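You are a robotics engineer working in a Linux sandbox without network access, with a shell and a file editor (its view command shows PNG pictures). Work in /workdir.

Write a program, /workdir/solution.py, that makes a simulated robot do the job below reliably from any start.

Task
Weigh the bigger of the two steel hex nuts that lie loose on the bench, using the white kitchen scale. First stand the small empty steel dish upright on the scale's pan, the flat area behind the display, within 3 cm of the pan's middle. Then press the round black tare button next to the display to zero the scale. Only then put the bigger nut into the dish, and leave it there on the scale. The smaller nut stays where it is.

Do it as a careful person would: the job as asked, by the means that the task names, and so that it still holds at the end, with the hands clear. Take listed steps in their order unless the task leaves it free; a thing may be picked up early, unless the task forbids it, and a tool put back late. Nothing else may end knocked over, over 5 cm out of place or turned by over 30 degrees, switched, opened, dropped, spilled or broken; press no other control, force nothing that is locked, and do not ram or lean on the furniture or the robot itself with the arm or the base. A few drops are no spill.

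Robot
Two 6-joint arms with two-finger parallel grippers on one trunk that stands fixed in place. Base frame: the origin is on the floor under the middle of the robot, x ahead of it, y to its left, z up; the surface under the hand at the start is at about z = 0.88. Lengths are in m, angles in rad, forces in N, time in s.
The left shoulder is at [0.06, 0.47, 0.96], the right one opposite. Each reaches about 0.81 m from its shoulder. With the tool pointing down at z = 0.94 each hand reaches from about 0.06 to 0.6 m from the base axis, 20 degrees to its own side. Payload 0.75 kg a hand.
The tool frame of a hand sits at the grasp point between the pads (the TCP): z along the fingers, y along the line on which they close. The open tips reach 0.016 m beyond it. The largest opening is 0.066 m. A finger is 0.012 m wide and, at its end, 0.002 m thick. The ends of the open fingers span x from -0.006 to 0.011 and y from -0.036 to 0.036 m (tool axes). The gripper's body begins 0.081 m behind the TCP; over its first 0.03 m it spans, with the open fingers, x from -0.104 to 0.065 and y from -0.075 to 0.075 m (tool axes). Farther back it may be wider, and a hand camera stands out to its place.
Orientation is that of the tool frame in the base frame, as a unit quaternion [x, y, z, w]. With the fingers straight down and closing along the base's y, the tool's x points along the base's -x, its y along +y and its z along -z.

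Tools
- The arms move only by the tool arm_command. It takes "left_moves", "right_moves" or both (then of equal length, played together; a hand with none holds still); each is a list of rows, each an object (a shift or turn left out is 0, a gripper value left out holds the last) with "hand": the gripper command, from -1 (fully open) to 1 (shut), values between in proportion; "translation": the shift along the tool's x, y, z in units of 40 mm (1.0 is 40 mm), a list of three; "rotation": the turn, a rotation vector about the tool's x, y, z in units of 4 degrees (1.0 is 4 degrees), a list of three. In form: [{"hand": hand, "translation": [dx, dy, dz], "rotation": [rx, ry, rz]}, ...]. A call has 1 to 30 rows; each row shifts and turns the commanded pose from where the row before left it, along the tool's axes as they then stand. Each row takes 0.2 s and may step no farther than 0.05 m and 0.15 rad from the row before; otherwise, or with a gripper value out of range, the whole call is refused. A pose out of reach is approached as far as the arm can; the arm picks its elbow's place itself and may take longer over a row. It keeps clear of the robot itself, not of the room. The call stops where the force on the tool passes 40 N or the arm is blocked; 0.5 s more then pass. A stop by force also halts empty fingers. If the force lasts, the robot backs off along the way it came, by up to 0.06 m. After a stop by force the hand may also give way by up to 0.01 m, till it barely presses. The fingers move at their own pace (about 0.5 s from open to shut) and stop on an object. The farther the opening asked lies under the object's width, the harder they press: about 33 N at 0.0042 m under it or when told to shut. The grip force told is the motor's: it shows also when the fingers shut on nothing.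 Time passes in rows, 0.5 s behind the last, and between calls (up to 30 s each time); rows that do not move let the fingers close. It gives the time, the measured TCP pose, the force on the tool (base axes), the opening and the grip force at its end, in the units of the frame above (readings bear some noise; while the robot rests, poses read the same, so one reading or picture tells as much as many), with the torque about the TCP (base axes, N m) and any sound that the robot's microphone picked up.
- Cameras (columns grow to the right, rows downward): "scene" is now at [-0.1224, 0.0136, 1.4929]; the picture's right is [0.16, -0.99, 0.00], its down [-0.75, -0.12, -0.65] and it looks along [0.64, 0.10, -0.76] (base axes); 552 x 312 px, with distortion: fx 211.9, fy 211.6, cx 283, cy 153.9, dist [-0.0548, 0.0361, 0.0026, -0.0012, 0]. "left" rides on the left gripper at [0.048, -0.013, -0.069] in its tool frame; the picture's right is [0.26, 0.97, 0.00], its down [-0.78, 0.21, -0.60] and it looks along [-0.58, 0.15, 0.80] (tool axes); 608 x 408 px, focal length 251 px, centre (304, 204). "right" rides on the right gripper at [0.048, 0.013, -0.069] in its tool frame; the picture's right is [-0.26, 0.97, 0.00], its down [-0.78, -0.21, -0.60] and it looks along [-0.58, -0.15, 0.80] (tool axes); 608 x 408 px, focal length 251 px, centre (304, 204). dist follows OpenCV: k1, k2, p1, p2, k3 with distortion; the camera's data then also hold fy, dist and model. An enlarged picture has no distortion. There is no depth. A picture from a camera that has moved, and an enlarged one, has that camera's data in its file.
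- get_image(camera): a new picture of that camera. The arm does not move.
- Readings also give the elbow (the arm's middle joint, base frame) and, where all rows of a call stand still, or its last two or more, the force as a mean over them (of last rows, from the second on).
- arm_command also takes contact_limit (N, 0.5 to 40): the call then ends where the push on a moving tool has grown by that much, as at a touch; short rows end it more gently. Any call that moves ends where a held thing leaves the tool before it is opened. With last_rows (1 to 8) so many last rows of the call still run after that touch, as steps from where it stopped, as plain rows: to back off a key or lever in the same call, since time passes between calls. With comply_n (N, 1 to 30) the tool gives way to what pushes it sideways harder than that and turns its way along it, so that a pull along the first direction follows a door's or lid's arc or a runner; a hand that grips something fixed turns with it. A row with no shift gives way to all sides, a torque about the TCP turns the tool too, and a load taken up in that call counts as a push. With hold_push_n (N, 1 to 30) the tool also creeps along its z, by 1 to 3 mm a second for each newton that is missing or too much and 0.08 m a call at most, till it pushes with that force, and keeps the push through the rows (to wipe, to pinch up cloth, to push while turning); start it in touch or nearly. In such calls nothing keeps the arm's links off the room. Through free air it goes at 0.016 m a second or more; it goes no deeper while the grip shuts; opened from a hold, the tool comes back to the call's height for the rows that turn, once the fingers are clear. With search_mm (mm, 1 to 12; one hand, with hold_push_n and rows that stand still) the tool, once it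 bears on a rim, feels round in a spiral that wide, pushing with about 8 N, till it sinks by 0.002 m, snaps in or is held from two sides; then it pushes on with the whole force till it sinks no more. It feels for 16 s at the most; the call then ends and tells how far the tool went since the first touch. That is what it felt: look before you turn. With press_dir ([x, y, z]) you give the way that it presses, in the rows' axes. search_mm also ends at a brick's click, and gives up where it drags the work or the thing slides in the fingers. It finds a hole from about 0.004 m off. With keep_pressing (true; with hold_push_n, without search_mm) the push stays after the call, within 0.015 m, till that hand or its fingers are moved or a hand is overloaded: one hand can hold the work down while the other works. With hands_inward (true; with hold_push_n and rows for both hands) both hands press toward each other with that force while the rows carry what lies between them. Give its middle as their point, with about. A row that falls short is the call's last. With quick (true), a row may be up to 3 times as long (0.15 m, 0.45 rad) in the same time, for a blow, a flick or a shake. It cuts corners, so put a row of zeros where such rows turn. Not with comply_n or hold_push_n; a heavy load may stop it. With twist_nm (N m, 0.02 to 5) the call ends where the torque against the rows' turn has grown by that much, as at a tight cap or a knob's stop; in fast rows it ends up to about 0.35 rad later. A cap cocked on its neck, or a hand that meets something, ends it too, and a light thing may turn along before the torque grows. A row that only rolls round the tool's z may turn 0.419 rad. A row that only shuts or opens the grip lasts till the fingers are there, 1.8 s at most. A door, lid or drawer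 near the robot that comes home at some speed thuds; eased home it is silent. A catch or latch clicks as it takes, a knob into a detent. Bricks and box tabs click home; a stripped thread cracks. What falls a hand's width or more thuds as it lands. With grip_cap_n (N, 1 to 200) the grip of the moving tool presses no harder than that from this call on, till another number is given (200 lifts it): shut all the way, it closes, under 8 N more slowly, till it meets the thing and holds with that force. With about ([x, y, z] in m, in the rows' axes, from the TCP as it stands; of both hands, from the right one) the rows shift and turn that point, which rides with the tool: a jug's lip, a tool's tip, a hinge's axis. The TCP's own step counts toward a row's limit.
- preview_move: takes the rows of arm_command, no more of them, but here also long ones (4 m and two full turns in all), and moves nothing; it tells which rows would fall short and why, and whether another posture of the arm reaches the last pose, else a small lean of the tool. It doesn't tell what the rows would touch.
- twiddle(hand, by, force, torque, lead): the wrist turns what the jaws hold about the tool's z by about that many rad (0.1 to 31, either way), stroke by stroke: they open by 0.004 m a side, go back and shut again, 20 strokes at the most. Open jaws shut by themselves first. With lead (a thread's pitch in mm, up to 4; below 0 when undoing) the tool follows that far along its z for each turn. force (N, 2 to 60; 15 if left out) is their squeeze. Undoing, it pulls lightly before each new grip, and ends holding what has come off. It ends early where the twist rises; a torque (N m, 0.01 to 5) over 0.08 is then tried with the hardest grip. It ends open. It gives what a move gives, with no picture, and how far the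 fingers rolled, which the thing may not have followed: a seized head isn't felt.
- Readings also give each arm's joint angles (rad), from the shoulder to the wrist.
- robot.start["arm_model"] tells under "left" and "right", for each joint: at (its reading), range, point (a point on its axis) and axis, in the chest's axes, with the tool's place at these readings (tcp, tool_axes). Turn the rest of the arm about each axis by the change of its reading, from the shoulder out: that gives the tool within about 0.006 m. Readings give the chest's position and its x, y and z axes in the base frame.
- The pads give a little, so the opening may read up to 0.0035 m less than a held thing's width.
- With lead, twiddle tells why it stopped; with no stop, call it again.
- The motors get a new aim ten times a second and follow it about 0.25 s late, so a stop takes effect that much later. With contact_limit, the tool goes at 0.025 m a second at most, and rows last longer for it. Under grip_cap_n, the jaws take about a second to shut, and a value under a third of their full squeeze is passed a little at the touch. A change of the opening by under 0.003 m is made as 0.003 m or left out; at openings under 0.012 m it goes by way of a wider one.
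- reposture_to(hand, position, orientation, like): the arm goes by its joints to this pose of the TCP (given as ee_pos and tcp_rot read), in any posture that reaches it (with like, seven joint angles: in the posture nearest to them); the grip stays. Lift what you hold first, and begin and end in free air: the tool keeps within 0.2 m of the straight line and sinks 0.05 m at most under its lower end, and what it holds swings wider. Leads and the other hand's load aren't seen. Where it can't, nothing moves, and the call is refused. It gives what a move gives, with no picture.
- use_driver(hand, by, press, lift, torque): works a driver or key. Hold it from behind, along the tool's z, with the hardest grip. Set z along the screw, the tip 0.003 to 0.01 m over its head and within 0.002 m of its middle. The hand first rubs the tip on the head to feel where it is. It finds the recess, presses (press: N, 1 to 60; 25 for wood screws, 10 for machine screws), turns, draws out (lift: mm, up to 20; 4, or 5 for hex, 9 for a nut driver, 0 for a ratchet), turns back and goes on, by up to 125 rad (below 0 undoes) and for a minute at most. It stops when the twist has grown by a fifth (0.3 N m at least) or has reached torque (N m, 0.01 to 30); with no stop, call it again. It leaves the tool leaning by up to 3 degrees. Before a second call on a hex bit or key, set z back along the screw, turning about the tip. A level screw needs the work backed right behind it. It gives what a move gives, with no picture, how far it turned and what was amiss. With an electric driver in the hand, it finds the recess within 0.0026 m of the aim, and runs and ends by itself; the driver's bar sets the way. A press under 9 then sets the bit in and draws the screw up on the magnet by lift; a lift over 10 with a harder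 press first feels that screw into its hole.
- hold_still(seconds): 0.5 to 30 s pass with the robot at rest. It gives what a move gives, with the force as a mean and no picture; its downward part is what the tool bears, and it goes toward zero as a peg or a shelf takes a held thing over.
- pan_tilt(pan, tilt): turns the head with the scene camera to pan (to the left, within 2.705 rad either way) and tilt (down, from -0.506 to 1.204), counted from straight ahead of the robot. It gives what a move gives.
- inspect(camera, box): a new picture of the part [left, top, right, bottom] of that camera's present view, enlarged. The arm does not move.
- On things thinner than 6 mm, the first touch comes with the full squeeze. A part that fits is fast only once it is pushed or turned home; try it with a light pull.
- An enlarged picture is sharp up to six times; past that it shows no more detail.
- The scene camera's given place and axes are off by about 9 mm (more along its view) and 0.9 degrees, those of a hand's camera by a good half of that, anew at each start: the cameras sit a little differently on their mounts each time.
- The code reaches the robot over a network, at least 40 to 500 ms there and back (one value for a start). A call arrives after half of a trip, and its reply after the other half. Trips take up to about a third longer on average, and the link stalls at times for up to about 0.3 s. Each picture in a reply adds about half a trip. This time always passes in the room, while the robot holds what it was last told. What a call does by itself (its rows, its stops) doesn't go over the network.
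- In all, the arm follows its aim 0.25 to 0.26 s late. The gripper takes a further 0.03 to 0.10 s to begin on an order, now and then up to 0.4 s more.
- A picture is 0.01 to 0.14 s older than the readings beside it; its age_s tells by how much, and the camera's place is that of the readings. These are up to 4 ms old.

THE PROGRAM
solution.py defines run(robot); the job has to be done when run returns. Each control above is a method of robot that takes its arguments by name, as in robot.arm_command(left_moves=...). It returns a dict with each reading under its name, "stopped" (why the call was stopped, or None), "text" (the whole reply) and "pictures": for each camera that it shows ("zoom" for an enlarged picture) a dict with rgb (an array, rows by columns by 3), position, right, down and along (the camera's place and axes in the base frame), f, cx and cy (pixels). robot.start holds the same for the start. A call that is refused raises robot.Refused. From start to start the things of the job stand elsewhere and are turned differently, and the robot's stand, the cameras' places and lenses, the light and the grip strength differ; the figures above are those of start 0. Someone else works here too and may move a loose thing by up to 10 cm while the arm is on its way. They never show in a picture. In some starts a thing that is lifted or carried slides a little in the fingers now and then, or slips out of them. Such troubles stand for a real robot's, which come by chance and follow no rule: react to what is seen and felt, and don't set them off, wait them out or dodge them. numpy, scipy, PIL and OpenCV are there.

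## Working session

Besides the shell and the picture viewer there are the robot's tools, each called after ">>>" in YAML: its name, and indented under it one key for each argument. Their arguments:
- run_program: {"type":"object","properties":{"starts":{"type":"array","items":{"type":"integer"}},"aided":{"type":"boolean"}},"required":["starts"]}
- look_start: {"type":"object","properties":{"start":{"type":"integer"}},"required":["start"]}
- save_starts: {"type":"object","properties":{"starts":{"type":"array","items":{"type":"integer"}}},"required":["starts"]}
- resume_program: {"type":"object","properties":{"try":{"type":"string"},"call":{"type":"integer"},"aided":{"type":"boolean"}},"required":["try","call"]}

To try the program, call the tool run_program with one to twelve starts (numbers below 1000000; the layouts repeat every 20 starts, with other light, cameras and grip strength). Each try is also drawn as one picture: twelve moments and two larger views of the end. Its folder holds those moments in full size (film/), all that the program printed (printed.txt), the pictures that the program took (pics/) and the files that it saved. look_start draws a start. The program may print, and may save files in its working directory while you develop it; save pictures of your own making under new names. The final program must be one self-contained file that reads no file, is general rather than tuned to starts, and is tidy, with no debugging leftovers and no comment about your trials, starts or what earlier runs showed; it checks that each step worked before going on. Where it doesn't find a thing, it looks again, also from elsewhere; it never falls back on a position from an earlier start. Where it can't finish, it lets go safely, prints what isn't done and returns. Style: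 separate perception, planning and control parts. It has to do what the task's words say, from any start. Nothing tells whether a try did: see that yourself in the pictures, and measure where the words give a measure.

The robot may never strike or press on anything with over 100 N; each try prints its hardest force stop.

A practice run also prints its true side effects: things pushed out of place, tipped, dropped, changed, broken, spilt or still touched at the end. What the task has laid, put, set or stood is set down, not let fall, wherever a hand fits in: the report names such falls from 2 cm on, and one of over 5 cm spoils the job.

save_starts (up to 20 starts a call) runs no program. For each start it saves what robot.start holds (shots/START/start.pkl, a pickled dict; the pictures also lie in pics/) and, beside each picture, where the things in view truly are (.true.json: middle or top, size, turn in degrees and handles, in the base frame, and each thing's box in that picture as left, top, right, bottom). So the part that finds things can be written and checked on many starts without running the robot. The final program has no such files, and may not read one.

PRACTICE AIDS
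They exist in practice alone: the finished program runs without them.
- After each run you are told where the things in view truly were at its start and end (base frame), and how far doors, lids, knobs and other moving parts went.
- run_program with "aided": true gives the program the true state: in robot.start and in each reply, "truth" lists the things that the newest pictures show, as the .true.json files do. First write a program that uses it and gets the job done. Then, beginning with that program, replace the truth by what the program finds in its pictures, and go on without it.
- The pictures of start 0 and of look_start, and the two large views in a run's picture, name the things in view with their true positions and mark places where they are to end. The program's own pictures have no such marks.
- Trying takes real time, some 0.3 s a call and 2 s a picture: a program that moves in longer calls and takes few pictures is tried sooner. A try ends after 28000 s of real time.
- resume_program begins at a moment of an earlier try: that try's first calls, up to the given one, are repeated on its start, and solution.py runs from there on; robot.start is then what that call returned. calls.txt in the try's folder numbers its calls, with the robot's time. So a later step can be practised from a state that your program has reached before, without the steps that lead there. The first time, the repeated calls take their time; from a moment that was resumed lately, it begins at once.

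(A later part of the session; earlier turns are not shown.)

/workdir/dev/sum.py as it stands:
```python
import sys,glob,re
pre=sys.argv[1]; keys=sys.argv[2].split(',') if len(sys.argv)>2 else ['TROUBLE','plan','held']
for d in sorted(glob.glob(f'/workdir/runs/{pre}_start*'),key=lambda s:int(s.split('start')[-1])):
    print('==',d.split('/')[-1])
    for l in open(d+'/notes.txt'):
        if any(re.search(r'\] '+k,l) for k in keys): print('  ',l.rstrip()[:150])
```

>>> run_program:
  starts: [208,310,311,312,313,314,315,316,317,318,319]

```text
start 208: the program ran to its end; ended at 98 s after 77 calls; force stops 0; side effects: none; picture: runs/032_start208/film.png
truly, at the start (base frame, m): grit dish middle [0.393, -0.181, 0.898], turned -104.0 degrees; kitchen scale pan top [0.358, 0.01, 0.898], turned -90.0 degrees; kitchen scale tare button middle [0.254, -0.045, 0.899], slid to -0.0 (shut 0.0, open 0.002); m-sixteen hex nut middle [0.234, 0.192, 0.886], turned -135.0 degrees; kitchen scale middle [0.34, 0.01, 0.889], turned -90.0 degrees; right wire nail middle [0.51, 0.105, 0.926], slid to 0.0 (shut 0.0, open 0.016); m-ten hex nut middle [0.36, 0.26, 0.884], turned -90.0 degrees; left wire nail middle [0.51, 0.175, 0.926], slid to 0.0 (shut 0.0, open 0.016); nailed rail middle [0.51, 0.14, 0.897], turned -90.0 degrees; plywood feeder base middle [0.52, -0.26, 0.886], turned -87.0 degrees; mesh vent frame middle [0.545, -0.06, 0.889], turned -92.0 degrees; beech peg middle [0.59, 0.14, 0.926], slid to 0.0 (shut 0.0, open 0.014); pegged joint middle [0.59, 0.14, 0.9], turned -90.0 degrees; screwed cleat middle [0.51, 0.31, 0.897], turned -90.0 degrees; beech makers plaque middle [0.51, -0.42, 0.887], turned -93.0 degrees; glue gun switch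 middle [0.654, -0.31, 0.921], turned to -0.0 degrees (shut 0.0, open 60.0)
truly, at the end (base frame, m): grit dish middle [0.372, 0.008, 0.916], turned -104.0 degrees; kitchen scale pan top [0.358, 0.01, 0.898], turned -90.0 degrees; kitchen scale tare button middle [0.254, -0.045, 0.899], slid to -0.0 (shut 0.0, open 0.002); m-sixteen hex nut middle [0.373, 0.001, 0.908], turned -118.0 degrees; m-ten hex nut middle [0.36, 0.26, 0.884], turned -90.0 degrees; screwed cleat middle [0.51, 0.31, 0.897], turned -90.0 degrees; beech makers plaque middle [0.51, -0.42, 0.887], turned -93.0 degrees; plywood feeder base middle [0.52, -0.26, 0.886], turned -87.0 degrees; old batten middle [0.585, 0.31, 0.897], turned -90.0 degrees; rough spare door middle [0.535, 0.51, 0.886], turned -88.0 degrees; nailed rail middle [0.51, 0.14, 0.897], turned -90.0 degrees; glue gun switch middle [0.654, -0.31, 0.921], turned to -0.0 degrees (shut 0.0, open 60.0); pegged joint middle [0.59, 0.14, 0.9], turned -90.0 degrees; glue gun middle [0.702, -0.295, 0.897], turned 90.0 degrees; oak sample middle [0.56, -0.59, 0.892], turned 0.0 degrees; rough ramp board middle [0.33, -0.67, 0.889], turned 0.0 degrees
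truly, parts that move: kitchen scale tare button slides from 0 (shut) to 2 (open) mm: -0 at the start, -0 to 2 on the way, -0 at the end; right wire nail slides from 0 (shut) to 16 (open) mm: 0 at the start, 0 to 0 on the way, 0 at the end; left wire nail slides from 0 (shut) to 16 (open) mm: 0 at the start, 0 to 0 on the way, 0 at the end; beech peg slides from 0 (shut) to 14 (open) mm: 0 at the start, 0 to 0 on the way, 0 at the end; glue gun switch turns from 0 (shut) to 60 (open) degrees: -0 at the start, -0 to -0 on the way, -0 at the end; left wood screw slides from 0 (shut) to 18 (open) mm: -0 at the start, -0 to -0 on the way, -0 at the end; right wood screw slides from 0 (shut) to 18 (open) mm: -0 at the start, -0 to -0 on the way, -0 at the end; old screw slides from 0 (shut) to 18 (open) mm: 18 at the start, 18 to 18 on the way, 18 at the end
Done: the bigger nut lies in the dish on the tared scale.

start 310: the program ran to its end; ended at 113 s after 87 calls; force stops 0; side effects: none; picture: runs/032_start310/film.png
truly, at the start (base frame, m): grit dish middle [0.33, -0.192, 0.898], turned -113.0 degrees; kitchen scale pan top [0.358, 0.06, 0.898], turned -90.0 degrees; kitchen scale tare button middle [0.254, 0.005, 0.899], slid to -0.0 (shut 0.0, open 0.002); m-sixteen hex nut middle [0.401, 0.336, 0.886], turned 101.0 degrees; kitchen scale middle [0.34, 0.06, 0.889], turned -90.0 degrees; m-ten hex nut middle [0.36, 0.31, 0.884], turned -90.0 degrees; right wire nail middle [0.51, 0.155, 0.926], slid to 0.0 (shut 0.0, open 0.016); left wire nail middle [0.51, 0.225, 0.926], slid to 0.0 (shut 0.0, open 0.016); nailed rail middle [0.51, 0.19, 0.897], turned -90.0 degrees; plywood feeder base middle [0.52, -0.21, 0.886], turned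 -87.0 degrees; mesh vent frame middle [0.545, -0.01, 0.889], turned -92.0 degrees; right wood screw middle [0.51, 0.32, 0.925], slid to -0.0 (shut 0.0, open 0.018); beech peg middle [0.59, 0.19, 0.926], slid to 0.0 (shut 0.0, open 0.014); pegged joint middle [0.59, 0.19, 0.9], turned -90.0 degrees; screwed cleat middle [0.51, 0.36, 0.897], turned -90.0 degrees; beech makers plaque middle [0.51, -0.37, 0.887], turned -93.0 degrees
truly, at the end (base frame, m): grit dish middle [0.355, 0.066, 0.916], turned -86.0 degrees; kitchen scale pan top [0.358, 0.06, 0.898], turned -90.0 degrees; kitchen scale tare button middle [0.254, 0.005, 0.899], slid to -0.0 (shut 0.0, open 0.002); m-sixteen hex nut middle [0.353, 0.065, 0.908], turned 75.0 degrees; m-ten hex nut middle [0.36, 0.31, 0.884], turned -90.0 degrees; screwed cleat middle [0.51, 0.36, 0.897], turned -90.0 degrees; beech makers plaque middle [0.51, -0.37, 0.887], turned -93.0 degrees; nailed rail middle [0.51, 0.19, 0.897], turned -90.0 degrees; plywood feeder base middle [0.52, -0.21, 0.886], turned -87.0 degrees; old batten middle [0.585, 0.36, 0.897], turned -90.0 degrees; beech peg middle [0.59, 0.19, 0.926], slid to 0.0 (shut 0.0, open 0.014); rough ramp board middle [0.33, -0.62, 0.889], turned 0.0 degrees; kitchen scale middle [0.34, 0.06, 0.889], turned -90.0 degrees; pegged joint middle [0.59, 0.19, 0.9], turned -90.0 degrees; oak sample middle [0.56, -0.54, 0.892], turned 0.0 degrees; glue gun switch middle [0.654, -0.26, 0.921], turned to -0.0 degrees (shut 0.0, open 60.0)
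truly, parts that move: kitchen scale tare button slides from 0 (shut) to 2 (open) mm: -0 at the start, -0 to 2 on the way, -0 at the end; right wire nail slides from 0 (shut) to 16 (open) mm: 0 at the start, 0 to 0 on the way, 0 at the end; left wire nail slides from 0 (shut) to 16 (open) mm: 0 at the start, 0 to 0 on the way, 0 at the end; right wood screw slides from 0 (shut) to 18 (open) mm: -0 at the start, -0 to -0 on the way, -0 at the end; beech peg slides from 0 (shut) to 14 (open) mm: 0 at the start, 0 to 0 on the way, 0 at the end; old screw slides from 0 (shut) to 18 (open) mm: 18 at the start, 18 to 18 on the way, 18 at the end; left wood screw slides from 0 (shut) to 18 (open) mm: -0 at the start, -0 to -0 on the way, -0 at the end; glue gun switch turns from 0 (shut) to 60 (open) degrees: -0 at the start, -0 to -0 on the way, -0 at the end
Looking again: the dish is no longer where it was.
Done: the bigger nut lies in the dish on the tared scale.

start 311: the program ran to its end; ended at 117 s after 86 calls; force stops 0; side effects: none; picture: runs/032_start311/film.png
truly, at the start (base frame, m): grit dish middle [0.369, -0.358, 0.898], turned -119.0 degrees; kitchen scale pan top [0.408, -0.04, 0.898], turned -90.0 degrees; kitchen scale tare button middle [0.304, -0.095, 0.899], slid to -0.0 (shut 0.0, open 0.002); m-sixteen hex nut middle [0.346, 0.232, 0.886], turned -48.0 degrees; kitchen scale middle [0.39, -0.04, 0.889], turned -90.0 degrees; orbital sander switch middle [0.549, 0.66, 0.949], turned to -0.0 degrees (shut 0.0, open 60.0); sander battery middle [0.59, 0.66, 1.013], turned 0.0 degrees; plywood feeder base middle [0.57, -0.31, 0.886], turned -87.0 degrees; m-ten hex nut middle [0.41, 0.21, 0.884], turned -90.0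 degrees; rough spare door middle [0.585, 0.46, 0.886], turned -88.0 degrees; beech makers plaque middle [0.56, -0.47, 0.887], turned -93.0 degrees; screwed cleat middle [0.56, 0.26, 0.897], turned -90.0 degrees; orbital sander middle [0.62, 0.66, 0.937], turned 0.0 degrees; mesh vent frame middle [0.595, -0.11, 0.889], turned -92.0 degrees
truly, at the end (base frame, m): grit dish middle [0.41, -0.039, 0.916], turned -105.0 degrees; kitchen scale pan top [0.408, -0.04, 0.898], turned -90.0 degrees; m-sixteen hex nut middle [0.414, -0.049, 0.908], turned -60.0 degrees; m-ten hex nut middle [0.41, 0.21, 0.884], turned -90.0 degrees; plywood feeder base middle [0.57, -0.31, 0.886], turned -87.0 degrees; screwed cleat middle [0.56, 0.26, 0.897], turned -90.0 degrees; beech makers plaque middle [0.56, -0.47, 0.887], turned -93.0 degrees; rough spare door middle [0.585, 0.46, 0.886], turned -88.0 degrees; kitchen scale middle [0.39, -0.04, 0.889], turned -90.0 degrees; old batten middle [0.635, 0.26, 0.897], turned -90.0 degrees; nailed rail middle [0.56, 0.09, 0.897], turned -90.0 degrees; mesh vent frame middle [0.595, -0.11, 0.889], turned -92.0 degrees; glue gun switch middle [0.704, -0.36, 0.921], turned to -0.0 degrees (shut 0.0, open 60.0); sander battery middle [0.59, 0.66, 1.013], turned 0.0 degrees; orbital sander switch middle [0.549, 0.66, 0.949], turned to -0.0 degrees (shut 0.0, open 60.0)
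truly, parts that move: kitchen scale tare button slides from 0 (shut) to 2 (open) mm: -0 at the start, -0 to 2 on the way, -0 at the end; orbital sander switch turns from 0 (shut) to 60 (open) degrees: -0 at the start, -0 to -0 on the way, -0 at the end; glue gun switch turns from 0 (shut) to 60 (open) degrees: -0 at the start, -0 to -0 on the way, -0 at the end; left wood screw slides from 0 (shut) to 18 (open) mm: -0 at the start, -0 to -0 on the way, -0 at the end; right wood screw slides from 0 (shut) to 18 (open) mm: -0 at the start, -0 to -0 on the way, -0 at the end; top right bench drawer slides from 0 (shut) to 421 (open) mm: 0 at the start, 0 to 0 on the way, 0 at the end; left wire nail slides from 0 (shut) to 16 (open) mm: 0 at the start, 0 to 0 on the way, 0 at the end; right wire nail slides from 0 (shut) to 16 (open) mm: 0 at the start, 0 to 0 on the way, 0 at the end
Looking again: the dish is no longer where it was.
Done: the bigger nut lies in the dish on the tared scale.

start 312: the program ran to its end; ended at 156 s after 110 calls; force stops 0; side effects: none; picture: runs/032_start312/film.png
truly, at the start (base frame, m): grit dish middle [0.361, -0.101, 0.898], turned 9.0 degrees; kitchen scale pan top [0.408, 0.11, 0.898], turned -90.0 degrees; kitchen scale tare button middle [0.304, 0.055, 0.899], slid to -0.0 (shut 0.0, open 0.002); m-sixteen hex nut middle [0.278, 0.225, 0.886], turned 83.0 degrees; kitchen scale middle [0.39, 0.11, 0.889], turned -90.0 degrees; m-ten hex nut middle [0.41, 0.36, 0.884], turned -90.0 degrees; right wire nail middle [0.56, 0.205, 0.926], slid to 0.0 (shut 0.0, open 0.016); left wire nail middle [0.56, 0.275, 0.926], slid to 0.0 (shut 0.0, open 0.016); nailed rail middle [0.56, 0.24, 0.897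], turned -90.0 degrees; right wood screw middle [0.56, 0.37, 0.925], slid to -0.0 (shut 0.0, open 0.018); plywood feeder base middle [0.57, -0.16, 0.886], turned -87.0 degrees; beech peg middle [0.64, 0.24, 0.926], slid to 0.0 (shut 0.0, open 0.014); mesh vent frame middle [0.595, 0.04, 0.889], turned -92.0 degrees; screwed cleat middle [0.56, 0.41, 0.897], turned -90.0 degrees; pegged joint middle [0.64, 0.24, 0.9], turned -90.0 degrees; left wood screw middle [0.56, 0.45, 0.925], slid to -0.0 (shut 0.0, open 0.018)
truly, at the end (base frame, m): grit dish middle [0.412, 0.11, 0.916], turned -5.0 degrees; kitchen scale pan top [0.408, 0.11, 0.898], turned -90.0 degrees; kitchen scale tare button middle [0.304, 0.055, 0.899], slid to -0.0 (shut 0.0, open 0.002); m-sixteen hex nut middle [0.411, 0.107, 0.908], turned 120.0 degrees; m-ten hex nut middle [0.41, 0.36, 0.884], turned -90.0 degrees; beech makers plaque middle [0.56, -0.32, 0.887], turned -93.0 degrees; screwed cleat middle [0.56, 0.41, 0.897], turned -90.0 degrees; kitchen scale middle [0.39, 0.11, 0.889], turned -90.0 degrees; rough ramp board middle [0.38, -0.57, 0.889], turned 0.0 degrees; nailed rail middle [0.56, 0.24, 0.897], turned -90.0 degrees; plywood feeder base middle [0.57, -0.16, 0.886], turned -87.0 degrees; old batten middle [0.635, 0.41, 0.897], turned -90.0 degrees; oak sample middle [0.61, -0.49, 0.892], turned 0.0 degrees; pegged joint middle [0.64, 0.24, 0.9], turned -90.0 degrees; ash sample middle [0.61, -0.57, 0.892], turned 0.0 degrees
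truly, parts that move: kitchen scale tare button slides from 0 (shut) to 2 (open) mm: -0 at the start, -0 to 2 on the way, -0 at the end; right wire nail slides from 0 (shut) to 16 (open) mm: 0 at the start, 0 to 0 on the way, 0 at the end; left wire nail slides from 0 (shut) to 16 (open) mm: 0 at the start, 0 to 0 on the way, 0 at the end; right wood screw slides from 0 (shut) to 18 (open) mm: -0 at the start, -0 to -0 on the way, -0 at the end; beech peg slides from 0 (shut) to 14 (open) mm: 0 at the start, 0 to 0 on the way, 0 at the end; left wood screw slides from 0 (shut) to 18 (open) mm: -0 at the start, -0 to -0 on the way, -0 at the end; glue gun switch turns from 0 (shut) to 60 (open) degrees: -0 at the start, -0 to -0 on the way, -0 at the end; staple gun lever turns from 0 (shut) to 20 (open) degrees: -0 at the start, -0 to -0 on the way, -0 at the end
Looking again: the dish is no longer where it was.
Looking again: the dish hangs askew in the fingers.
Done: the bigger nut lies in the dish on the tared scale.

start 313: the program ran to its end; ended at 86 s after 75 calls; force stops 0; side effects: none; picture: runs/032_start313/film.png
truly, at the start (base frame, m): grit dish middle [0.388, -0.229, 0.898], turned -26.0 degrees; kitchen scale pan top [0.358, 0.06, 0.898], turned -90.0 degrees; kitchen scale tare button middle [0.254, 0.005, 0.899], slid to -0.0 (shut 0.0, open 0.002); m-sixteen hex nut middle [0.313, 0.368, 0.886], turned -124.0 degrees; kitchen scale middle [0.34, 0.06, 0.889], turned -90.0 degrees; right wire nail middle [0.51, 0.155, 0.926], slid to 0.0 (shut 0.0, open 0.016); plywood feeder base middle [0.52, -0.21, 0.886], turned -87.0 degrees; m-ten hex nut middle [0.36, 0.31, 0.884], turned -90.0 degrees; left wire nail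 middle [0.51, 0.225, 0.926], slid to 0.0 (shut 0.0, open 0.016); nailed rail middle [0.51, 0.19, 0.897], turned -90.0 degrees; beech makers plaque middle [0.51, -0.37, 0.887], turned -93.0 degrees; mesh vent frame middle [0.545, -0.01, 0.889], turned -92.0 degrees; beech peg middle [0.59, 0.19, 0.926], slid to 0.0 (shut 0.0, open 0.014); pegged joint middle [0.59, 0.19, 0.9], turned -90.0 degrees; glue gun switch middle [0.654, -0.26, 0.921], turned to -0.0 degrees (shut 0.0, open 60.0); screwed cleat middle [0.51, 0.36, 0.897], turned -90.0 degrees
truly, at the end (base frame, m): grit dish middle [0.359, 0.062, 0.916], turned -38.0 degrees; kitchen scale pan top [0.358, 0.06, 0.898], turned -90.0 degrees; m-sixteen hex nut middle [0.359, 0.06, 0.908], turned -151.0 degrees; screwed cleat middle [0.51, 0.36, 0.897], turned -90.0 degrees; left wire nail middle [0.51, 0.225, 0.926], slid to 0.0 (shut 0.0, open 0.016); beech makers plaque middle [0.51, -0.37, 0.887], turned -93.0 degrees; nailed rail middle [0.51, 0.19, 0.897], turned -90.0 degrees; plywood feeder base middle [0.52, -0.21, 0.886], turned -87.0 degrees; old batten middle [0.585, 0.36, 0.897], turned -90.0 degrees; kitchen scale middle [0.34, 0.06, 0.889], turned -90.0 degrees; rough ramp board middle [0.33, -0.62, 0.889], turned 0.0 degrees; pegged joint middle [0.59, 0.19, 0.9], turned -90.0 degrees; rough spare door middle [0.535, 0.56, 0.886], turned -88.0 degrees; oak sample middle [0.56, -0.54, 0.892], turned 0.0 degrees; glue gun switch middle [0.654, -0.26, 0.921], turned to -0.0 degrees (shut 0.0, open 60.0); glue gun middle [0.702, -0.245, 0.897], turned 90.0 degrees
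truly, parts that move: kitchen scale tare button slides from 0 (shut) to 2 (open) mm: -0 at the start, -0 to 2 on the way, -0 at the end; right wire nail slides from 0 (shut) to 16 (open) mm: 0 at the start, 0 to 0 on the way, 0 at the end; left wire nail slides from 0 (shut) to 16 (open) mm: 0 at the start, 0 to 0 on the way, 0 at the end; beech peg slides from 0 (shut) to 14 (open) mm: 0 at the start, 0 to 0 on the way, 0 at the end; glue gun switch turns from 0 (shut) to 60 (open) degrees: -0 at the start, -0 to -0 on the way, -0 at the end; right wood screw slides from 0 (shut) to 18 (open) mm: -0 at the start, -0 to -0 on the way, -0 at the end; left wood screw slides from 0 (shut) to 18 (open) mm: -0 at the start, -0 to -0 on the way, -0 at the end; glue gun trigger slides from 0 (shut) to 14 (open) mm: -0 at the start, -0 to -0 on the way, -0 at the end
Done: the bigger nut lies in the dish on the tared scale.

start 314: the program ran to its end; ended at 144 s after 94 calls; force stops 0; side effects: none; picture: runs/032_start314/film.png
truly, at the start (base frame, m): grit dish middle [0.326, -0.17, 0.898], turned 116.0 degrees; kitchen scale pan top [0.408, 0.06, 0.898], turned -90.0 degrees; kitchen scale tare button middle [0.304, 0.005, 0.899], slid to -0.0 (shut 0.0, open 0.002); m-sixteen hex nut middle [0.29, 0.325, 0.886], turned -133.0 degrees; kitchen scale middle [0.39, 0.06, 0.889], turned -90.0 degrees; m-ten hex nut middle [0.41, 0.31, 0.884], turned -90.0 degrees; right wire nail middle [0.56, 0.155, 0.926], slid to 0.0 (shut 0.0, open 0.016); nailed rail middle [0.56, 0.19, 0.897], turned -90.0 degrees; plywood feeder base middle [0.57, -0.21, 0.886], turned -87.0 degrees; mesh vent frame middle [0.595, -0.01, 0.889], turned -92.0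 degrees; right wood screw middle [0.56, 0.32, 0.925], slid to -0.0 (shut 0.0, open 0.018); beech peg middle [0.64, 0.19, 0.926], slid to 0.0 (shut 0.0, open 0.014); screwed cleat middle [0.56, 0.36, 0.897], turned -90.0 degrees
truly, at the end (base frame, m): grit dish middle [0.409, 0.06, 0.916], turned 97.0 degrees; kitchen scale pan top [0.408, 0.06, 0.898], turned -90.0 degrees; kitchen scale tare button middle [0.304, 0.005, 0.899], slid to -0.0 (shut 0.0, open 0.002); m-sixteen hex nut middle [0.408, 0.057, 0.908], turned -105.0 degrees; m-ten hex nut middle [0.41, 0.31, 0.884], turned -90.0 degrees; screwed cleat middle [0.56, 0.36, 0.897], turned -90.0 degrees; beech makers plaque middle [0.56, -0.37, 0.887], turned -93.0 degrees; right wire nail middle [0.56, 0.155, 0.926], slid to 0.0 (shut 0.0, open 0.016); nailed rail middle [0.56, 0.19, 0.897], turned -90.0 degrees; rough ramp board middle [0.38, -0.62, 0.889], turned 0.0 degrees; kitchen scale middle [0.39, 0.06, 0.889], turned -90.0 degrees; plywood feeder base middle [0.57, -0.21, 0.886], turned -87.0 degrees; old batten middle [0.635, 0.36, 0.897], turned -90.0 degrees; beech peg middle [0.64, 0.19, 0.926], slid to 0.0 (shut 0.0, open 0.014); oak sample middle [0.61, -0.54, 0.892], turned 0.0 degrees; pegged joint middle [0.64, 0.19, 0.9], turned -90.0 degrees
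truly, parts that move: kitchen scale tare button slides from 0 (shut) to 2 (open) mm: -0 at the start, -0 to 2 on the way, -0 at the end; right wire nail slides from 0 (shut) to 16 (open) mm: 0 at the start, 0 to 0 on the way, 0 at the end; right wood screw slides from 0 (shut) to 18 (open) mm: -0 at the start, -0 to -0 on the way, -0 at the end; beech peg slides from 0 (shut) to 14 (open) mm: 0 at the start, 0 to 0 on the way, 0 at the end; left wood screw slides from 0 (shut) to 18 (open) mm: -0 at the start, -0 to -0 on the way, -0 at the end; left wire nail slides from 0 (shut) to 16 (open) mm: 0 at the start, 0 to 0 on the way, 0 at the end; glue gun switch turns from 0 (shut) to 60 (open) degrees: -0 at the start, -0 to -0 on the way, -0 at the end; top right bench drawer slides from 0 (shut) to 421 (open) mm: 0 at the start, 0 to 0 on the way, 0 at the end
Looking again: the left arm was stopped (stopped in row 5 (left hand): the held thing left the tool; the commanded pose is now the measured one).
Done: the bigger nut lies in the dish on the tared scale.

start 315: the program ran to its end; ended at 91 s after 75 calls; force stops 0; side effects: none; picture: runs/032_start315/film.png
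truly, at the start (base frame, m): grit dish middle [0.427, -0.225, 0.898], turned 146.0 degrees; kitchen scale pan top [0.458, 0.01, 0.898], turned -90.0 degrees; kitchen scale tare button middle [0.354, -0.045, 0.899], slid to -0.0 (shut 0.0, open 0.002); m-sixteen hex nut middle [0.498, 0.254, 0.886], turned 178.0 degrees; kitchen scale middle [0.44, 0.01, 0.889], turned -90.0 degrees; m-ten hex nut middle [0.46, 0.26, 0.884], turned -90.0 degrees; right wire nail middle [0.61, 0.105, 0.926], slid to 0.0 (shut 0.0, open 0.016); nailed rail middle [0.61, 0.14, 0.897], turned -90.0 degrees; right wood screw middle [0.61, 0.27, 0.925], slid to -0.0 (shut 0.0, open 0.018); plywood feeder base middle [0.62, -0.26, 0.886], turned -87.0 degrees; screwed cleat middle [0.61, 0.31, 0.897], turned -90.0 degrees; mesh vent frame middle [0.645, -0.06, 0.889], turned -92.0 degrees; left wood screw middle [0.61, 0.35, 0.925], slid to -0.0 (shut 0.0, open 0.018)
truly, at the end (base frame, m): grit dish middle [0.453, 0.012, 0.916], turned 134.0 degrees; kitchen scale pan top [0.458, 0.01, 0.898], turned -90.0 degrees; m-sixteen hex nut middle [0.459, 0.003, 0.908], turned 134.0 degrees; screwed cleat middle [0.61, 0.31, 0.897], turned -90.0 degrees; beech makers plaque middle [0.61, -0.42, 0.887], turned -93.0 degrees; plywood feeder base middle [0.62, -0.26, 0.886], turned -87.0 degrees; rough ramp board middle [0.43, -0.67, 0.889], turned 0.0 degrees; nailed rail middle [0.61, 0.14, 0.897], turned -90.0 degrees; right wire nail middle [0.61, 0.105, 0.926], slid to 0.0 (shut 0.0, open 0.016); kitchen scale middle [0.44, 0.01, 0.889], turned -90.0 degrees; old batten middle [0.685, 0.31, 0.897], turned -90.0 degrees; rough spare door middle [0.635, 0.51, 0.886], turned -88.0 degrees
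truly, parts that move: kitchen scale tare button slides from 0 (shut) to 2 (open) mm: -0 at the start, -0 to 2 on the way, -0 at the end; right wire nail slides from 0 (shut) to 16 (open) mm: 0 at the start, 0 to 0 on the way, 0 at the end; right wood screw slides from 0 (shut) to 18 (open) mm: -0 at the start, -0 to -0 on the way, -0 at the end; left wood screw slides from 0 (shut) to 18 (open) mm: -0 at the start, -0 to -0 on the way, -0 at the end; glue gun switch turns from 0 (shut) to 60 (open) degrees: -0 at the start, -0 to -0 on the way, -0 at the end; top right bench drawer slides from 0 (shut) to 421 (open) mm: 0 at the start, 0 to 0 on the way, 0 at the end; glue gun trigger slides from 0 (shut) to 14 (open) mm: -0 at the start, -0 to -0 on the way, -0 at the end; staple gun lever turns from 0 (shut) to 20 (open) degrees: -0 at the start, -0 to -0 on the way, -0 at the end
Done: the bigger nut lies in the dish on the tared scale.

start 316: the program ran to its end; ended at 107 s after 74 calls; force stops 0; side effects: none; picture: runs/032_start316/film.png
truly, at the start (base frame, m): grit dish middle [0.358, -0.19, 0.898], turned -61.0 degrees; kitchen scale pan top [0.408, 0.11, 0.898], turned -90.0 degrees; kitchen scale tare button middle [0.304, 0.055, 0.899], slid to -0.0 (shut 0.0, open 0.002); m-sixteen hex nut middle [0.29, 0.327, 0.886], turned -79.0 degrees; kitchen scale middle [0.39, 0.11, 0.889], turned -90.0 degrees; m-ten hex nut middle [0.41, 0.36, 0.884], turned -90.0 degrees; plywood feeder base middle [0.57, -0.16, 0.886], turned -87.0 degrees; nailed rail middle [0.56, 0.24, 0.897], turned -90.0 degrees; mesh vent frame middle [0.595, 0.04, 0.889], turned -92.0 degrees; beech makers plaque middle [0.56, -0.32, 0.887],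 turned -93.0 degrees; beech peg middle [0.64, 0.24, 0.926], slid to 0.0 (shut 0.0, open 0.014); pegged joint middle [0.64, 0.24, 0.9], turned -90.0 degrees
truly, at the end (base frame, m): grit dish middle [0.406, 0.109, 0.916], turned -69.0 degrees; kitchen scale pan top [0.408, 0.11, 0.898], turned -90.0 degrees; kitchen scale tare button middle [0.304, 0.055, 0.899], slid to -0.0 (shut 0.0, open 0.002); m-sixteen hex nut middle [0.405, 0.111, 0.908], turned -105.0 degrees; m-ten hex nut middle [0.41, 0.36, 0.884], turned -90.0 degrees; screwed cleat middle [0.56, 0.41, 0.897], turned -90.0 degrees; beech makers plaque middle [0.56, -0.32, 0.887], turned -93.0 degrees; nailed rail middle [0.56, 0.24, 0.897], turned -90.0 degrees; rough ramp board middle [0.38, -0.57, 0.889], turned 0.0 degrees; kitchen scale middle [0.39, 0.11, 0.889], turned -90.0 degrees; old batten middle [0.635, 0.41, 0.897], turned -90.0 degrees; plywood feeder base middle [0.57, -0.16, 0.886], turned -87.0 degrees; oak sample middle [0.61, -0.49, 0.892], turned 0.0 degrees; pegged joint middle [0.64, 0.24, 0.9], turned -90.0 degrees; ash sample middle [0.61, -0.57, 0.892], turned 0.0 degrees; rough spare door middle [0.585, 0.61, 0.886], turned -88.0 degrees
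truly, parts that move: kitchen scale tare button slides from 0 (shut) to 2 (open) mm: -0 at the start, -0 to 2 on the way, -0 at the end; beech peg slides from 0 (shut) to 14 (open) mm: 0 at the start, 0 to 0 on the way, 0 at the end; right wood screw slides from 0 (shut) to 18 (open) mm: -0 at the start, -0 to -0 on the way, -0 at the end; left wire nail slides from 0 (shut) to 16 (open) mm: 0 at the start, 0 to 0 on the way, 0 at the end; right wire nail slides from 0 (shut) to 16 (open) mm: 0 at the start, 0 to 0 on the way, 0 at the end; left wood screw slides from 0 (shut) to 18 (open) mm: -0 at the start, -0 to -0 on the way, -0 at the end; glue gun switch turns from 0 (shut) to 60 (open) degrees: -0 at the start, -0 to -0 on the way, -0 at the end; top right bench drawer slides from 0 (shut) to 421 (open) mm: 0 at the start, 0 to 0 on the way, 0 at the end
Done: the bigger nut lies in the dish on the tared scale.

start 317: the program ran to its end; ended at 142 s after 86 calls; force stops 0; side effects: none; picture: runs/032_start317/film.png
truly, at the start (base frame, m): grit dish middle [0.301, -0.168, 0.898], turned -177.0 degrees; kitchen scale pan top [0.408, 0.11, 0.898], turned -90.0 degrees; kitchen scale tare button middle [0.304, 0.055, 0.899], slid to -0.0 (shut 0.0, open 0.002); m-sixteen hex nut middle [0.464, 0.395, 0.886], turned 108.0 degrees; kitchen scale middle [0.39, 0.11, 0.889], turned -90.0 degrees; m-ten hex nut middle [0.41, 0.36, 0.884], turned -90.0 degrees; right wire nail middle [0.56, 0.205, 0.926], slid to 0.0 (shut 0.0, open 0.016); plywood feeder base middle [0.57, -0.16, 0.886], turned -87.0 degrees; nailed rail middle [0.56, 0.24, 0.897], turned -90.0 degrees; mesh vent frame middle [0.595, 0.04, 0.889], turned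 -92.0 degrees; right wood screw middle [0.56, 0.37, 0.925], slid to -0.0 (shut 0.0, open 0.018); beech peg middle [0.64, 0.24, 0.926], slid to 0.0 (shut 0.0, open 0.014); beech makers plaque middle [0.56, -0.32, 0.887], turned -93.0 degrees; pegged joint middle [0.64, 0.24, 0.9], turned -90.0 degrees
truly, at the end (base frame, m): grit dish middle [0.41, 0.111, 0.916], turned -141.0 degrees; kitchen scale pan top [0.408, 0.11, 0.898], turned -90.0 degrees; kitchen scale tare button middle [0.304, 0.055, 0.899], slid to -0.0 (shut 0.0, open 0.002); m-sixteen hex nut middle [0.409, 0.111, 0.908], turned 90.0 degrees; m-ten hex nut middle [0.41, 0.36, 0.884], turned -90.0 degrees; left wire nail middle [0.56, 0.275, 0.926], slid to 0.0 (shut 0.0, open 0.016); screwed cleat middle [0.56, 0.41, 0.897], turned -90.0 degrees; beech makers plaque middle [0.56, -0.32, 0.887], turned -93.0 degrees; rough ramp board middle [0.38, -0.57, 0.889], turned 0.0 degrees; kitchen scale middle [0.39, 0.11, 0.889], turned -90.0 degrees; nailed rail middle [0.56, 0.24, 0.897], turned -90.0 degrees; plywood feeder base middle [0.57, -0.16, 0.886], turned -87.0 degrees; old batten middle [0.635, 0.41, 0.897], turned -90.0 degrees; oak sample middle [0.61, -0.49, 0.892], turned 0.0 degrees; pegged joint middle [0.64, 0.24, 0.9], turned -90.0 degrees; ash sample middle [0.61, -0.57, 0.892], turned 0.0 degrees
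truly, parts that move: kitchen scale tare button slides from 0 (shut) to 2 (open) mm: -0 at the start, -0 to 2 on the way, -0 at the end; right wire nail slides from 0 (shut) to 16 (open) mm: 0 at the start, 0 to 0 on the way, 0 at the end; right wood screw slides from 0 (shut) to 18 (open) mm: -0 at the start, -0 to -0 on the way, -0 at the end; beech peg slides from 0 (shut) to 14 (open) mm: 0 at the start, 0 to 0 on the way, 0 at the end; left wire nail slides from 0 (shut) to 16 (open) mm: 0 at the start, 0 to 0 on the way, 0 at the end; left wood screw slides from 0 (shut) to 18 (open) mm: -0 at the start, -0 to -0 on the way, -0 at the end; top right bench drawer slides from 0 (shut) to 421 (open) mm: 0 at the start, 0 to 0 on the way, 0 at the end; glue gun switch turns from 0 (shut) to 60 (open) degrees: -0 at the start, -0 to -0 on the way, -0 at the end
Looking again: the dish is no longer where it was.
Done: the bigger nut lies in the dish on the tared scale.

start 318: the program ran to its end; ended at 97 s after 73 calls; force stops 0; side effects: none; picture: runs/032_start318/film.png
truly, at the start (base frame, m): grit dish middle [0.314, -0.214, 0.898], turned 59.0 degrees; kitchen scale pan top [0.408, 0.06, 0.898], turned -90.0 degrees; kitchen scale tare button middle [0.304, 0.005, 0.899], slid to -0.0 (shut 0.0, open 0.002); m-sixteen hex nut middle [0.326, 0.335, 0.886], turned 142.0 degrees; kitchen scale middle [0.39, 0.06, 0.889], turned -90.0 degrees; right wire nail middle [0.56, 0.155, 0.926], slid to 0.0 (shut 0.0, open 0.016); left wire nail middle [0.56, 0.225, 0.926], slid to 0.0 (shut 0.0, open 0.016); nailed rail middle [0.56, 0.19, 0.897], turned -90.0 degrees; plywood feeder base middle [0.57, -0.21, 0.886], turned -87.0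 degrees; mesh vent frame middle [0.595, -0.01, 0.889], turned -92.0 degrees; right wood screw middle [0.56, 0.32, 0.925], slid to -0.0 (shut 0.0, open 0.018); beech peg middle [0.64, 0.19, 0.926], slid to 0.0 (shut 0.0, open 0.014); pegged joint middle [0.64, 0.19, 0.9], turned -90.0 degrees; screwed cleat middle [0.56, 0.36, 0.897], turned -90.0 degrees
truly, at the end (base frame, m): grit dish middle [0.415, 0.066, 0.916], turned 40.0 degrees; kitchen scale pan top [0.408, 0.06, 0.898], turned -90.0 degrees; m-sixteen hex nut middle [0.416, 0.063, 0.908], turned 136.0 degrees; screwed cleat middle [0.56, 0.36, 0.897], turned -90.0 degrees; beech makers plaque middle [0.56, -0.37, 0.887], turned -93.0 degrees; plywood feeder base middle [0.57, -0.21, 0.886], turned -87.0 degrees; right wire nail middle [0.56, 0.155, 0.926], slid to 0.0 (shut 0.0, open 0.016); nailed rail middle [0.56, 0.19, 0.897], turned -90.0 degrees; old batten middle [0.635, 0.36, 0.897], turned -90.0 degrees; rough ramp board middle [0.38, -0.62, 0.889], turned 0.0 degrees; kitchen scale middle [0.39, 0.06, 0.889], turned -90.0 degrees; beech peg middle [0.64, 0.19, 0.926], slid to 0.0 (shut 0.0, open 0.014); rough spare door middle [0.585, 0.56, 0.886], turned -88.0 degrees; pegged joint middle [0.64, 0.19, 0.9], turned -90.0 degrees; oak sample middle [0.61, -0.54, 0.892], turned 0.0 degrees; glue gun switch middle [0.704, -0.26, 0.921], turned to -0.0 degrees (shut 0.0, open 60.0)
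truly, parts that move: kitchen scale tare button slides from 0 (shut) to 2 (open) mm: -0 at the start, -0 to 2 on the way, -0 at the end; right wire nail slides from 0 (shut) to 16 (open) mm: 0 at the start, 0 to 0 on the way, 0 at the end; left wire nail slides from 0 (shut) to 16 (open) mm: 0 at the start, 0 to 0 on the way, 0 at the end; right wood screw slides from 0 (shut) to 18 (open) mm: -0 at the start, -0 to -0 on the way, -0 at the end; beech peg slides from 0 (shut) to 14 (open) mm: 0 at the start, 0 to 0 on the way, 0 at the end; left wood screw slides from 0 (shut) to 18 (open) mm: -0 at the start, -0 to -0 on the way, -0 at the end; top right bench drawer slides from 0 (shut) to 421 (open) mm: 0 at the start, 0 to 0 on the way, 0 at the end; glue gun switch turns from 0 (shut) to 60 (open) degrees: -0 at the start, -0 to -0 on the way, -0 at the end
Done: the bigger nut lies in the dish on the tared scale.

start 319: the program ran to its end; ended at 172 s after 124 calls; force stops 0; side effects: none; picture: runs/032_start319/film.png
truly, at the start (base frame, m): grit dish middle [0.447, -0.217, 0.898], turned 120.0 degrees; kitchen scale pan top [0.408, 0.06, 0.898], turned -90.0 degrees; kitchen scale tare button middle [0.304, 0.005, 0.899], slid to -0.0 (shut 0.0, open 0.002); m-sixteen hex nut middle [0.307, 0.238, 0.886], turned -31.0 degrees; kitchen scale middle [0.39, 0.06, 0.889], turned -90.0 degrees; m-ten hex nut middle [0.41, 0.31, 0.884], turned -90.0 degrees; right wire nail middle [0.56, 0.155, 0.926], slid to 0.0 (shut 0.0, open 0.016); plywood feeder base middle [0.57, -0.21, 0.886], turned -87.0 degrees; nailed rail middle [0.56, 0.19, 0.897], turned -90.0 degrees; beech makers plaque middle [0.56, -0.37, 0.887], turned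 -93.0 degrees; right wood screw middle [0.56, 0.32, 0.925], slid to -0.0 (shut 0.0, open 0.018); mesh vent frame middle [0.595, -0.01, 0.889], turned -92.0 degrees; beech peg middle [0.64, 0.19, 0.926], slid to 0.0 (shut 0.0, open 0.014); pegged joint middle [0.64, 0.19, 0.9], turned -90.0 degrees; screwed cleat middle [0.56, 0.36, 0.897], turned -90.0 degrees; glue gun switch middle [0.704, -0.26, 0.921], turned to -0.0 degrees (shut 0.0, open 60.0)
truly, at the end (base frame, m): grit dish middle [0.408, 0.06, 0.916], turned 119.0 degrees; kitchen scale pan top [0.408, 0.06, 0.898], turned -90.0 degrees; kitchen scale tare button middle [0.304, 0.005, 0.899], slid to -0.0 (shut 0.0, open 0.002); m-sixteen hex nut middle [0.414, 0.068, 0.908], turned -50.0 degrees; m-ten hex nut middle [0.41, 0.31, 0.884], turned -90.0 degrees; screwed cleat middle [0.56, 0.36, 0.897], turned -90.0 degrees; beech makers plaque middle [0.56, -0.37, 0.887], turned -93.0 degrees; plywood feeder base middle [0.57, -0.21, 0.886], turned -87.0 degrees; nailed rail middle [0.56, 0.19, 0.897], turned -90.0 degrees; rough ramp board middle [0.38, -0.62, 0.889], turned 0.0 degrees; kitchen scale middle [0.39, 0.06, 0.889], turned -90.0 degrees; old batten middle [0.635, 0.36, 0.897], turned -90.0 degrees; rough spare door middle [0.585, 0.56, 0.886], turned -88.0 degrees; pegged joint middle [0.64, 0.19, 0.9], turned -90.0 degrees; oak sample middle [0.61, -0.54, 0.892], turned 0.0 degrees; glue gun switch middle [0.704, -0.26, 0.921], turned to -0.0 degrees (shut 0.0, open 60.0)
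truly, parts that move: kitchen scale tare button slides from 0 (shut) to 2 (open) mm: -0 at the start, -0 to 2 on the way, -0 at the end; right wire nail slides from 0 (shut) to 16 (open) mm: 0 at the start, 0 to 0 on the way, 0 at the end; right wood screw slides from 0 (shut) to 18 (open) mm: -0 at the start, -0 to -0 on the way, -0 at the end; beech peg slides from 0 (shut) to 14 (open) mm: 0 at the start, 0 to 0 on the way, 0 at the end; glue gun switch turns from 0 (shut) to 60 (open) degrees: -0 at the start, -0 to -0 on the way, -0 at the end; left wire nail slides from 0 (shut) to 16 (open) mm: 0 at the start, 0 to 0 on the way, 0 at the end; left wood screw slides from 0 (shut) to 18 (open) mm: -0 at the start, -0 to -0 on the way, -0 at the end; glue gun trigger slides from 0 (shut) to 14 (open) mm: -0 at the start, -0 to -0 on the way, -0 at the end
Looking again: the dish is no longer where it was.
Looking again: the dish hangs askew in the fingers.
Looking again: the left arm was stopped (stopped in row 9 (left hand): the held thing left the tool; the commanded pose is now the measured one).
Done: the bigger nut lies in the dish on the tared scale.
```

```bash
cd /workdir/dev && python sum.py 032 TROUBLE,held,LAYOUT | cut -c1-135 | sed 's/scale \[[^]]*\] //; s/small.*//' | awk '/^==/{p=($2~/310|311|312|317|319|208|314/)} p'
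```

```text
== 032_start208
   [12 6s] LAYOUT zero True dish [ 0.3716 -0.1912  0.9163] inf nut [0.2258 0.1879 0.8935] 
   [22 22s] held [-0.6 -0.4 -3.  -0.4 -1.   0.3]
   [24 24s] held [ 0.8 -0.  -0.2  0.3  0.4 -0.3]
   [26 28s] held [ 1.1  1.3 -2.3  2.6 -2.  -1.8]
   [38 40s] LAYOUT zero False dish [ 0.3588 -0.0009  0.934 ] 0.0155 nut [0.2258 0.1879 0.8935] 
   [54 61s] LAYOUT zero True dish [ 0.3588 -0.0009  0.934 ] 0.0155 nut [0.2258 0.1879 0.8935] 
   [77 96s] LAYOUT zero False dish [ 0.3588 -0.0009  0.934 ] 0.0155 nut [ 0.3624 -0.0083  0.9114] 
== 032_start310
   [12 6s] LAYOUT zero True dish [ 0.3101 -0.1784  0.9161] inf nut [0.3803 0.3508 0.8934] 
   [16 16s] TROUBLE the dish is no longer where it was
   [24 22s] LAYOUT zero True dish [ 0.2437 -0.1176  0.916 ] inf nut [0.3803 0.3508 0.8934] 
   [32 36s] held [-1.3 -1.8 -0.8  1.3  1.5 -0.8]
   [34 38s] held [-0.8  0.   0.3 -0.3  0.2 -0.2]
   [36 42s] held [ 0.4 -0.6 -0.8  1.1 -0.4  0.2]
   [48 56s] LAYOUT zero False dish [0.3352 0.0788 0.9342] 0.0061 nut [0.3803 0.3508 0.8934] 
   [66 79s] LAYOUT zero True dish [0.3352 0.0788 0.9341] 0.0061 nut [0.3803 0.3508 0.8934] 
   [87 110s] LAYOUT zero False dish [0.3352 0.0786 0.9341] 0.0059 nut [0.3369 0.0788 0.9113] 
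== 032_start311
   [12 5s] LAYOUT zero True dish [ 0.3658 -0.3561  0.916 ] inf nut [0.3439 0.2339 0.8933] 
   [16 15s] TROUBLE the dish is no longer where it was
   [24 20s] LAYOUT zero True dish [ 0.3593 -0.4456  0.9161] inf nut [0.3439 0.2339 0.8933] 
   [32 35s] held [-1.1 -0.2 -2.4  0.8 -2.8 -0.5]
   [34 40s] held [ 1.9 -0.2  0.4 -1.4  2.9 -0.3]
   [36 44s] held [ 0.6 -0.7  1.  -1.1  0.4 -0. ]
   [48 56s] LAYOUT zero False dish [ 0.4081 -0.0371  0.9341] 0.0032 nut [0.3439 0.2339 0.8933] 
   [64 79s] LAYOUT zero True dish [ 0.4081 -0.037   0.9341] 0.0032 nut [0.3439 0.2339 0.8933] 
   [86 114s] LAYOUT zero False dish [ 0.4083 -0.037   0.9339] 0.0033 nut [ 0.4159 -0.0475  0.9112] smal
== 032_start312
   [12 6s] LAYOUT zero True dish [ 0.3593 -0.1105  0.9165] inf nut [0.28   0.2163 0.8934] 
   [16 19s] TROUBLE the dish is no longer where it was
   [24 26s] LAYOUT zero True dish [ 0.3214 -0.1975  0.9163] inf nut [0.28   0.2163 0.8934] 
   [34 44s] held None
   [34 44s] TROUBLE the dish hangs askew in the fingers
   [45 56s] LAYOUT zero True dish [ 0.321  -0.1966  0.9161] inf nut [0.28   0.2163 0.8934] 
   [54 72s] held [ 1.3 -1.2  5.5  5.3  0.  -1.5]
   [56 76s] held [ 5.1  3.1 -2.   2.3 -0.8 -1.9]
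   [58 79s] held [ 0.5 -0.5  0.1  0.9  0.9  0. ]
   [70 92s] LAYOUT zero False dish [0.4127 0.1002 0.934 ] 0.0041 nut [0.28   0.2163 0.8934] 
   [87 115s] LAYOUT zero True dish [0.4127 0.1002 0.934 ] 0.0041 nut [0.28   0.2163 0.8934] 
   [110 152s] LAYOUT zero False dish [0.4127 0.1002 0.934 ] 0.0041 nut [0.4162 0.0982 0.9114] 
== 032_start314
   [12 7s] LAYOUT zero True dish [ 0.3316 -0.1544  0.9162] inf nut [0.2901 0.3412 0.8934] 
   [21 28s] held [ 2.7 -0.   2.3  2.   0.8 -1.3]
   [23 31s] held [ 2.   1.8 -2.   1.9  0.2 -1. ]
   [25 35s] held [-0.3 -0.2  2.4  1.9 -0.8  0.1]
   [37 48s] LAYOUT zero False dish [0.4123 0.0767 0.9339] 0.0014 nut [0.2901 0.3412 0.8934] 
   [54 76s] LAYOUT zero True dish [0.4123 0.0768 0.9339] 0.0014 nut [0.2901 0.3412 0.8934] 
   [63 95s] TROUBLE the left arm was stopped (stopped in row 5 (left hand): the held thing left the tool; the commanded pose is now the
   [71 100s] LAYOUT zero True dish [0.4123 0.0768 0.9339] 0.0013 nut [0.2874 0.3388 0.8934] 
   [94 138s] LAYOUT zero False dish [0.4123 0.0767 0.9339] 0.0014 nut [0.4123 0.0738 0.9147] 
== 032_start317
   [12 7s] LAYOUT zero True dish [ 0.294  -0.1713  0.916 ] inf nut [0.4603 0.3921 0.8933] 
   [16 23s] TROUBLE the dish is no longer where it was
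   [24 32s] LAYOUT zero True dish [ 0.3704 -0.1169  0.9163] inf nut [0.4603 0.3921 0.8933] 
   [33 53s] held [-0.4 -0.8 -0.3 -0.6  0.6 -0.6]
   [35 56s] held [-1.   1.4 -0.1 -0.4 -0.1  0.6]
   [37 60s] held [-0.2  0.6 -1.5 -2.8 -0.2 -0.2]
   [49 75s] LAYOUT zero False dish [0.4054 0.1078 0.934 ] 0.003 nut [0.4603 0.3921 0.8933] 
   [65 100s] LAYOUT zero True dish [0.4053 0.1078 0.934 ] 0.003 nut [0.4603 0.3921 0.8933] 
   [86 137s] LAYOUT zero False dish [0.4052 0.1077 0.934 ] 0.0029 nut [0.4079 0.1085 0.9114] 
== 032_start319
   [12 6s] LAYOUT zero True dish [ 0.4315 -0.2192  0.9168] inf nut [0.2954 0.2365 0.8934] 
   [20 22s] held [ 1.6  2.4 -6.5  2.4 -0.   0.5]
   [22 26s] held [ 0.3  0.7 -1.6  0.   0.3  0.6]
   [24 29s] held [-0.4 -0.7  0.7  1.3 -3.1 -0.2]
   [36 42s] LAYOUT zero False dish [0.3964 0.057  0.934 ] 0.0016 nut [0.2954 0.2365 0.8934] 
   [42 54s] TROUBLE the dish is no longer where it was
   [50 61s] LAYOUT zero False dish [0.3668 0.0655 0.934 ] 0.0291 nut [0.2954 0.2365 0.8934] 
   [58 76s] held None
   [58 76s] TROUBLE the dish hangs askew in the fingers
   [69 89s] LAYOUT zero False dish [0.3728 0.0604 0.9339] 0.0222 nut [0.2954 0.2365 0.8934] 
   [77 105s] held [ 2.2  0.  -0.6  1.  -0.1  0.8]
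   [79 107s] held [ 0.4 -0.4 -0.4 -1.  -0.1  0.3]
   [91 119s] LAYOUT zero False dish [0.3951 0.0573 0.9339] 0.0004 nut [0.2954 0.2365 0.8934] 
   [107 143s] LAYOUT zero True dish [0.395  0.0575 0.9339] 0.0005 nut [0.2954 0.2365 0.8934] 
   [116 163s] TROUBLE the left arm was stopped (stopped in row 9 (left hand): the held thing left the tool; the commanded pose is now t
   [124 169s] LAYOUT zero False dish [0.395  0.0574 0.9339] 0.0005 nut [0.4052 0.0661 0.9114] 
```

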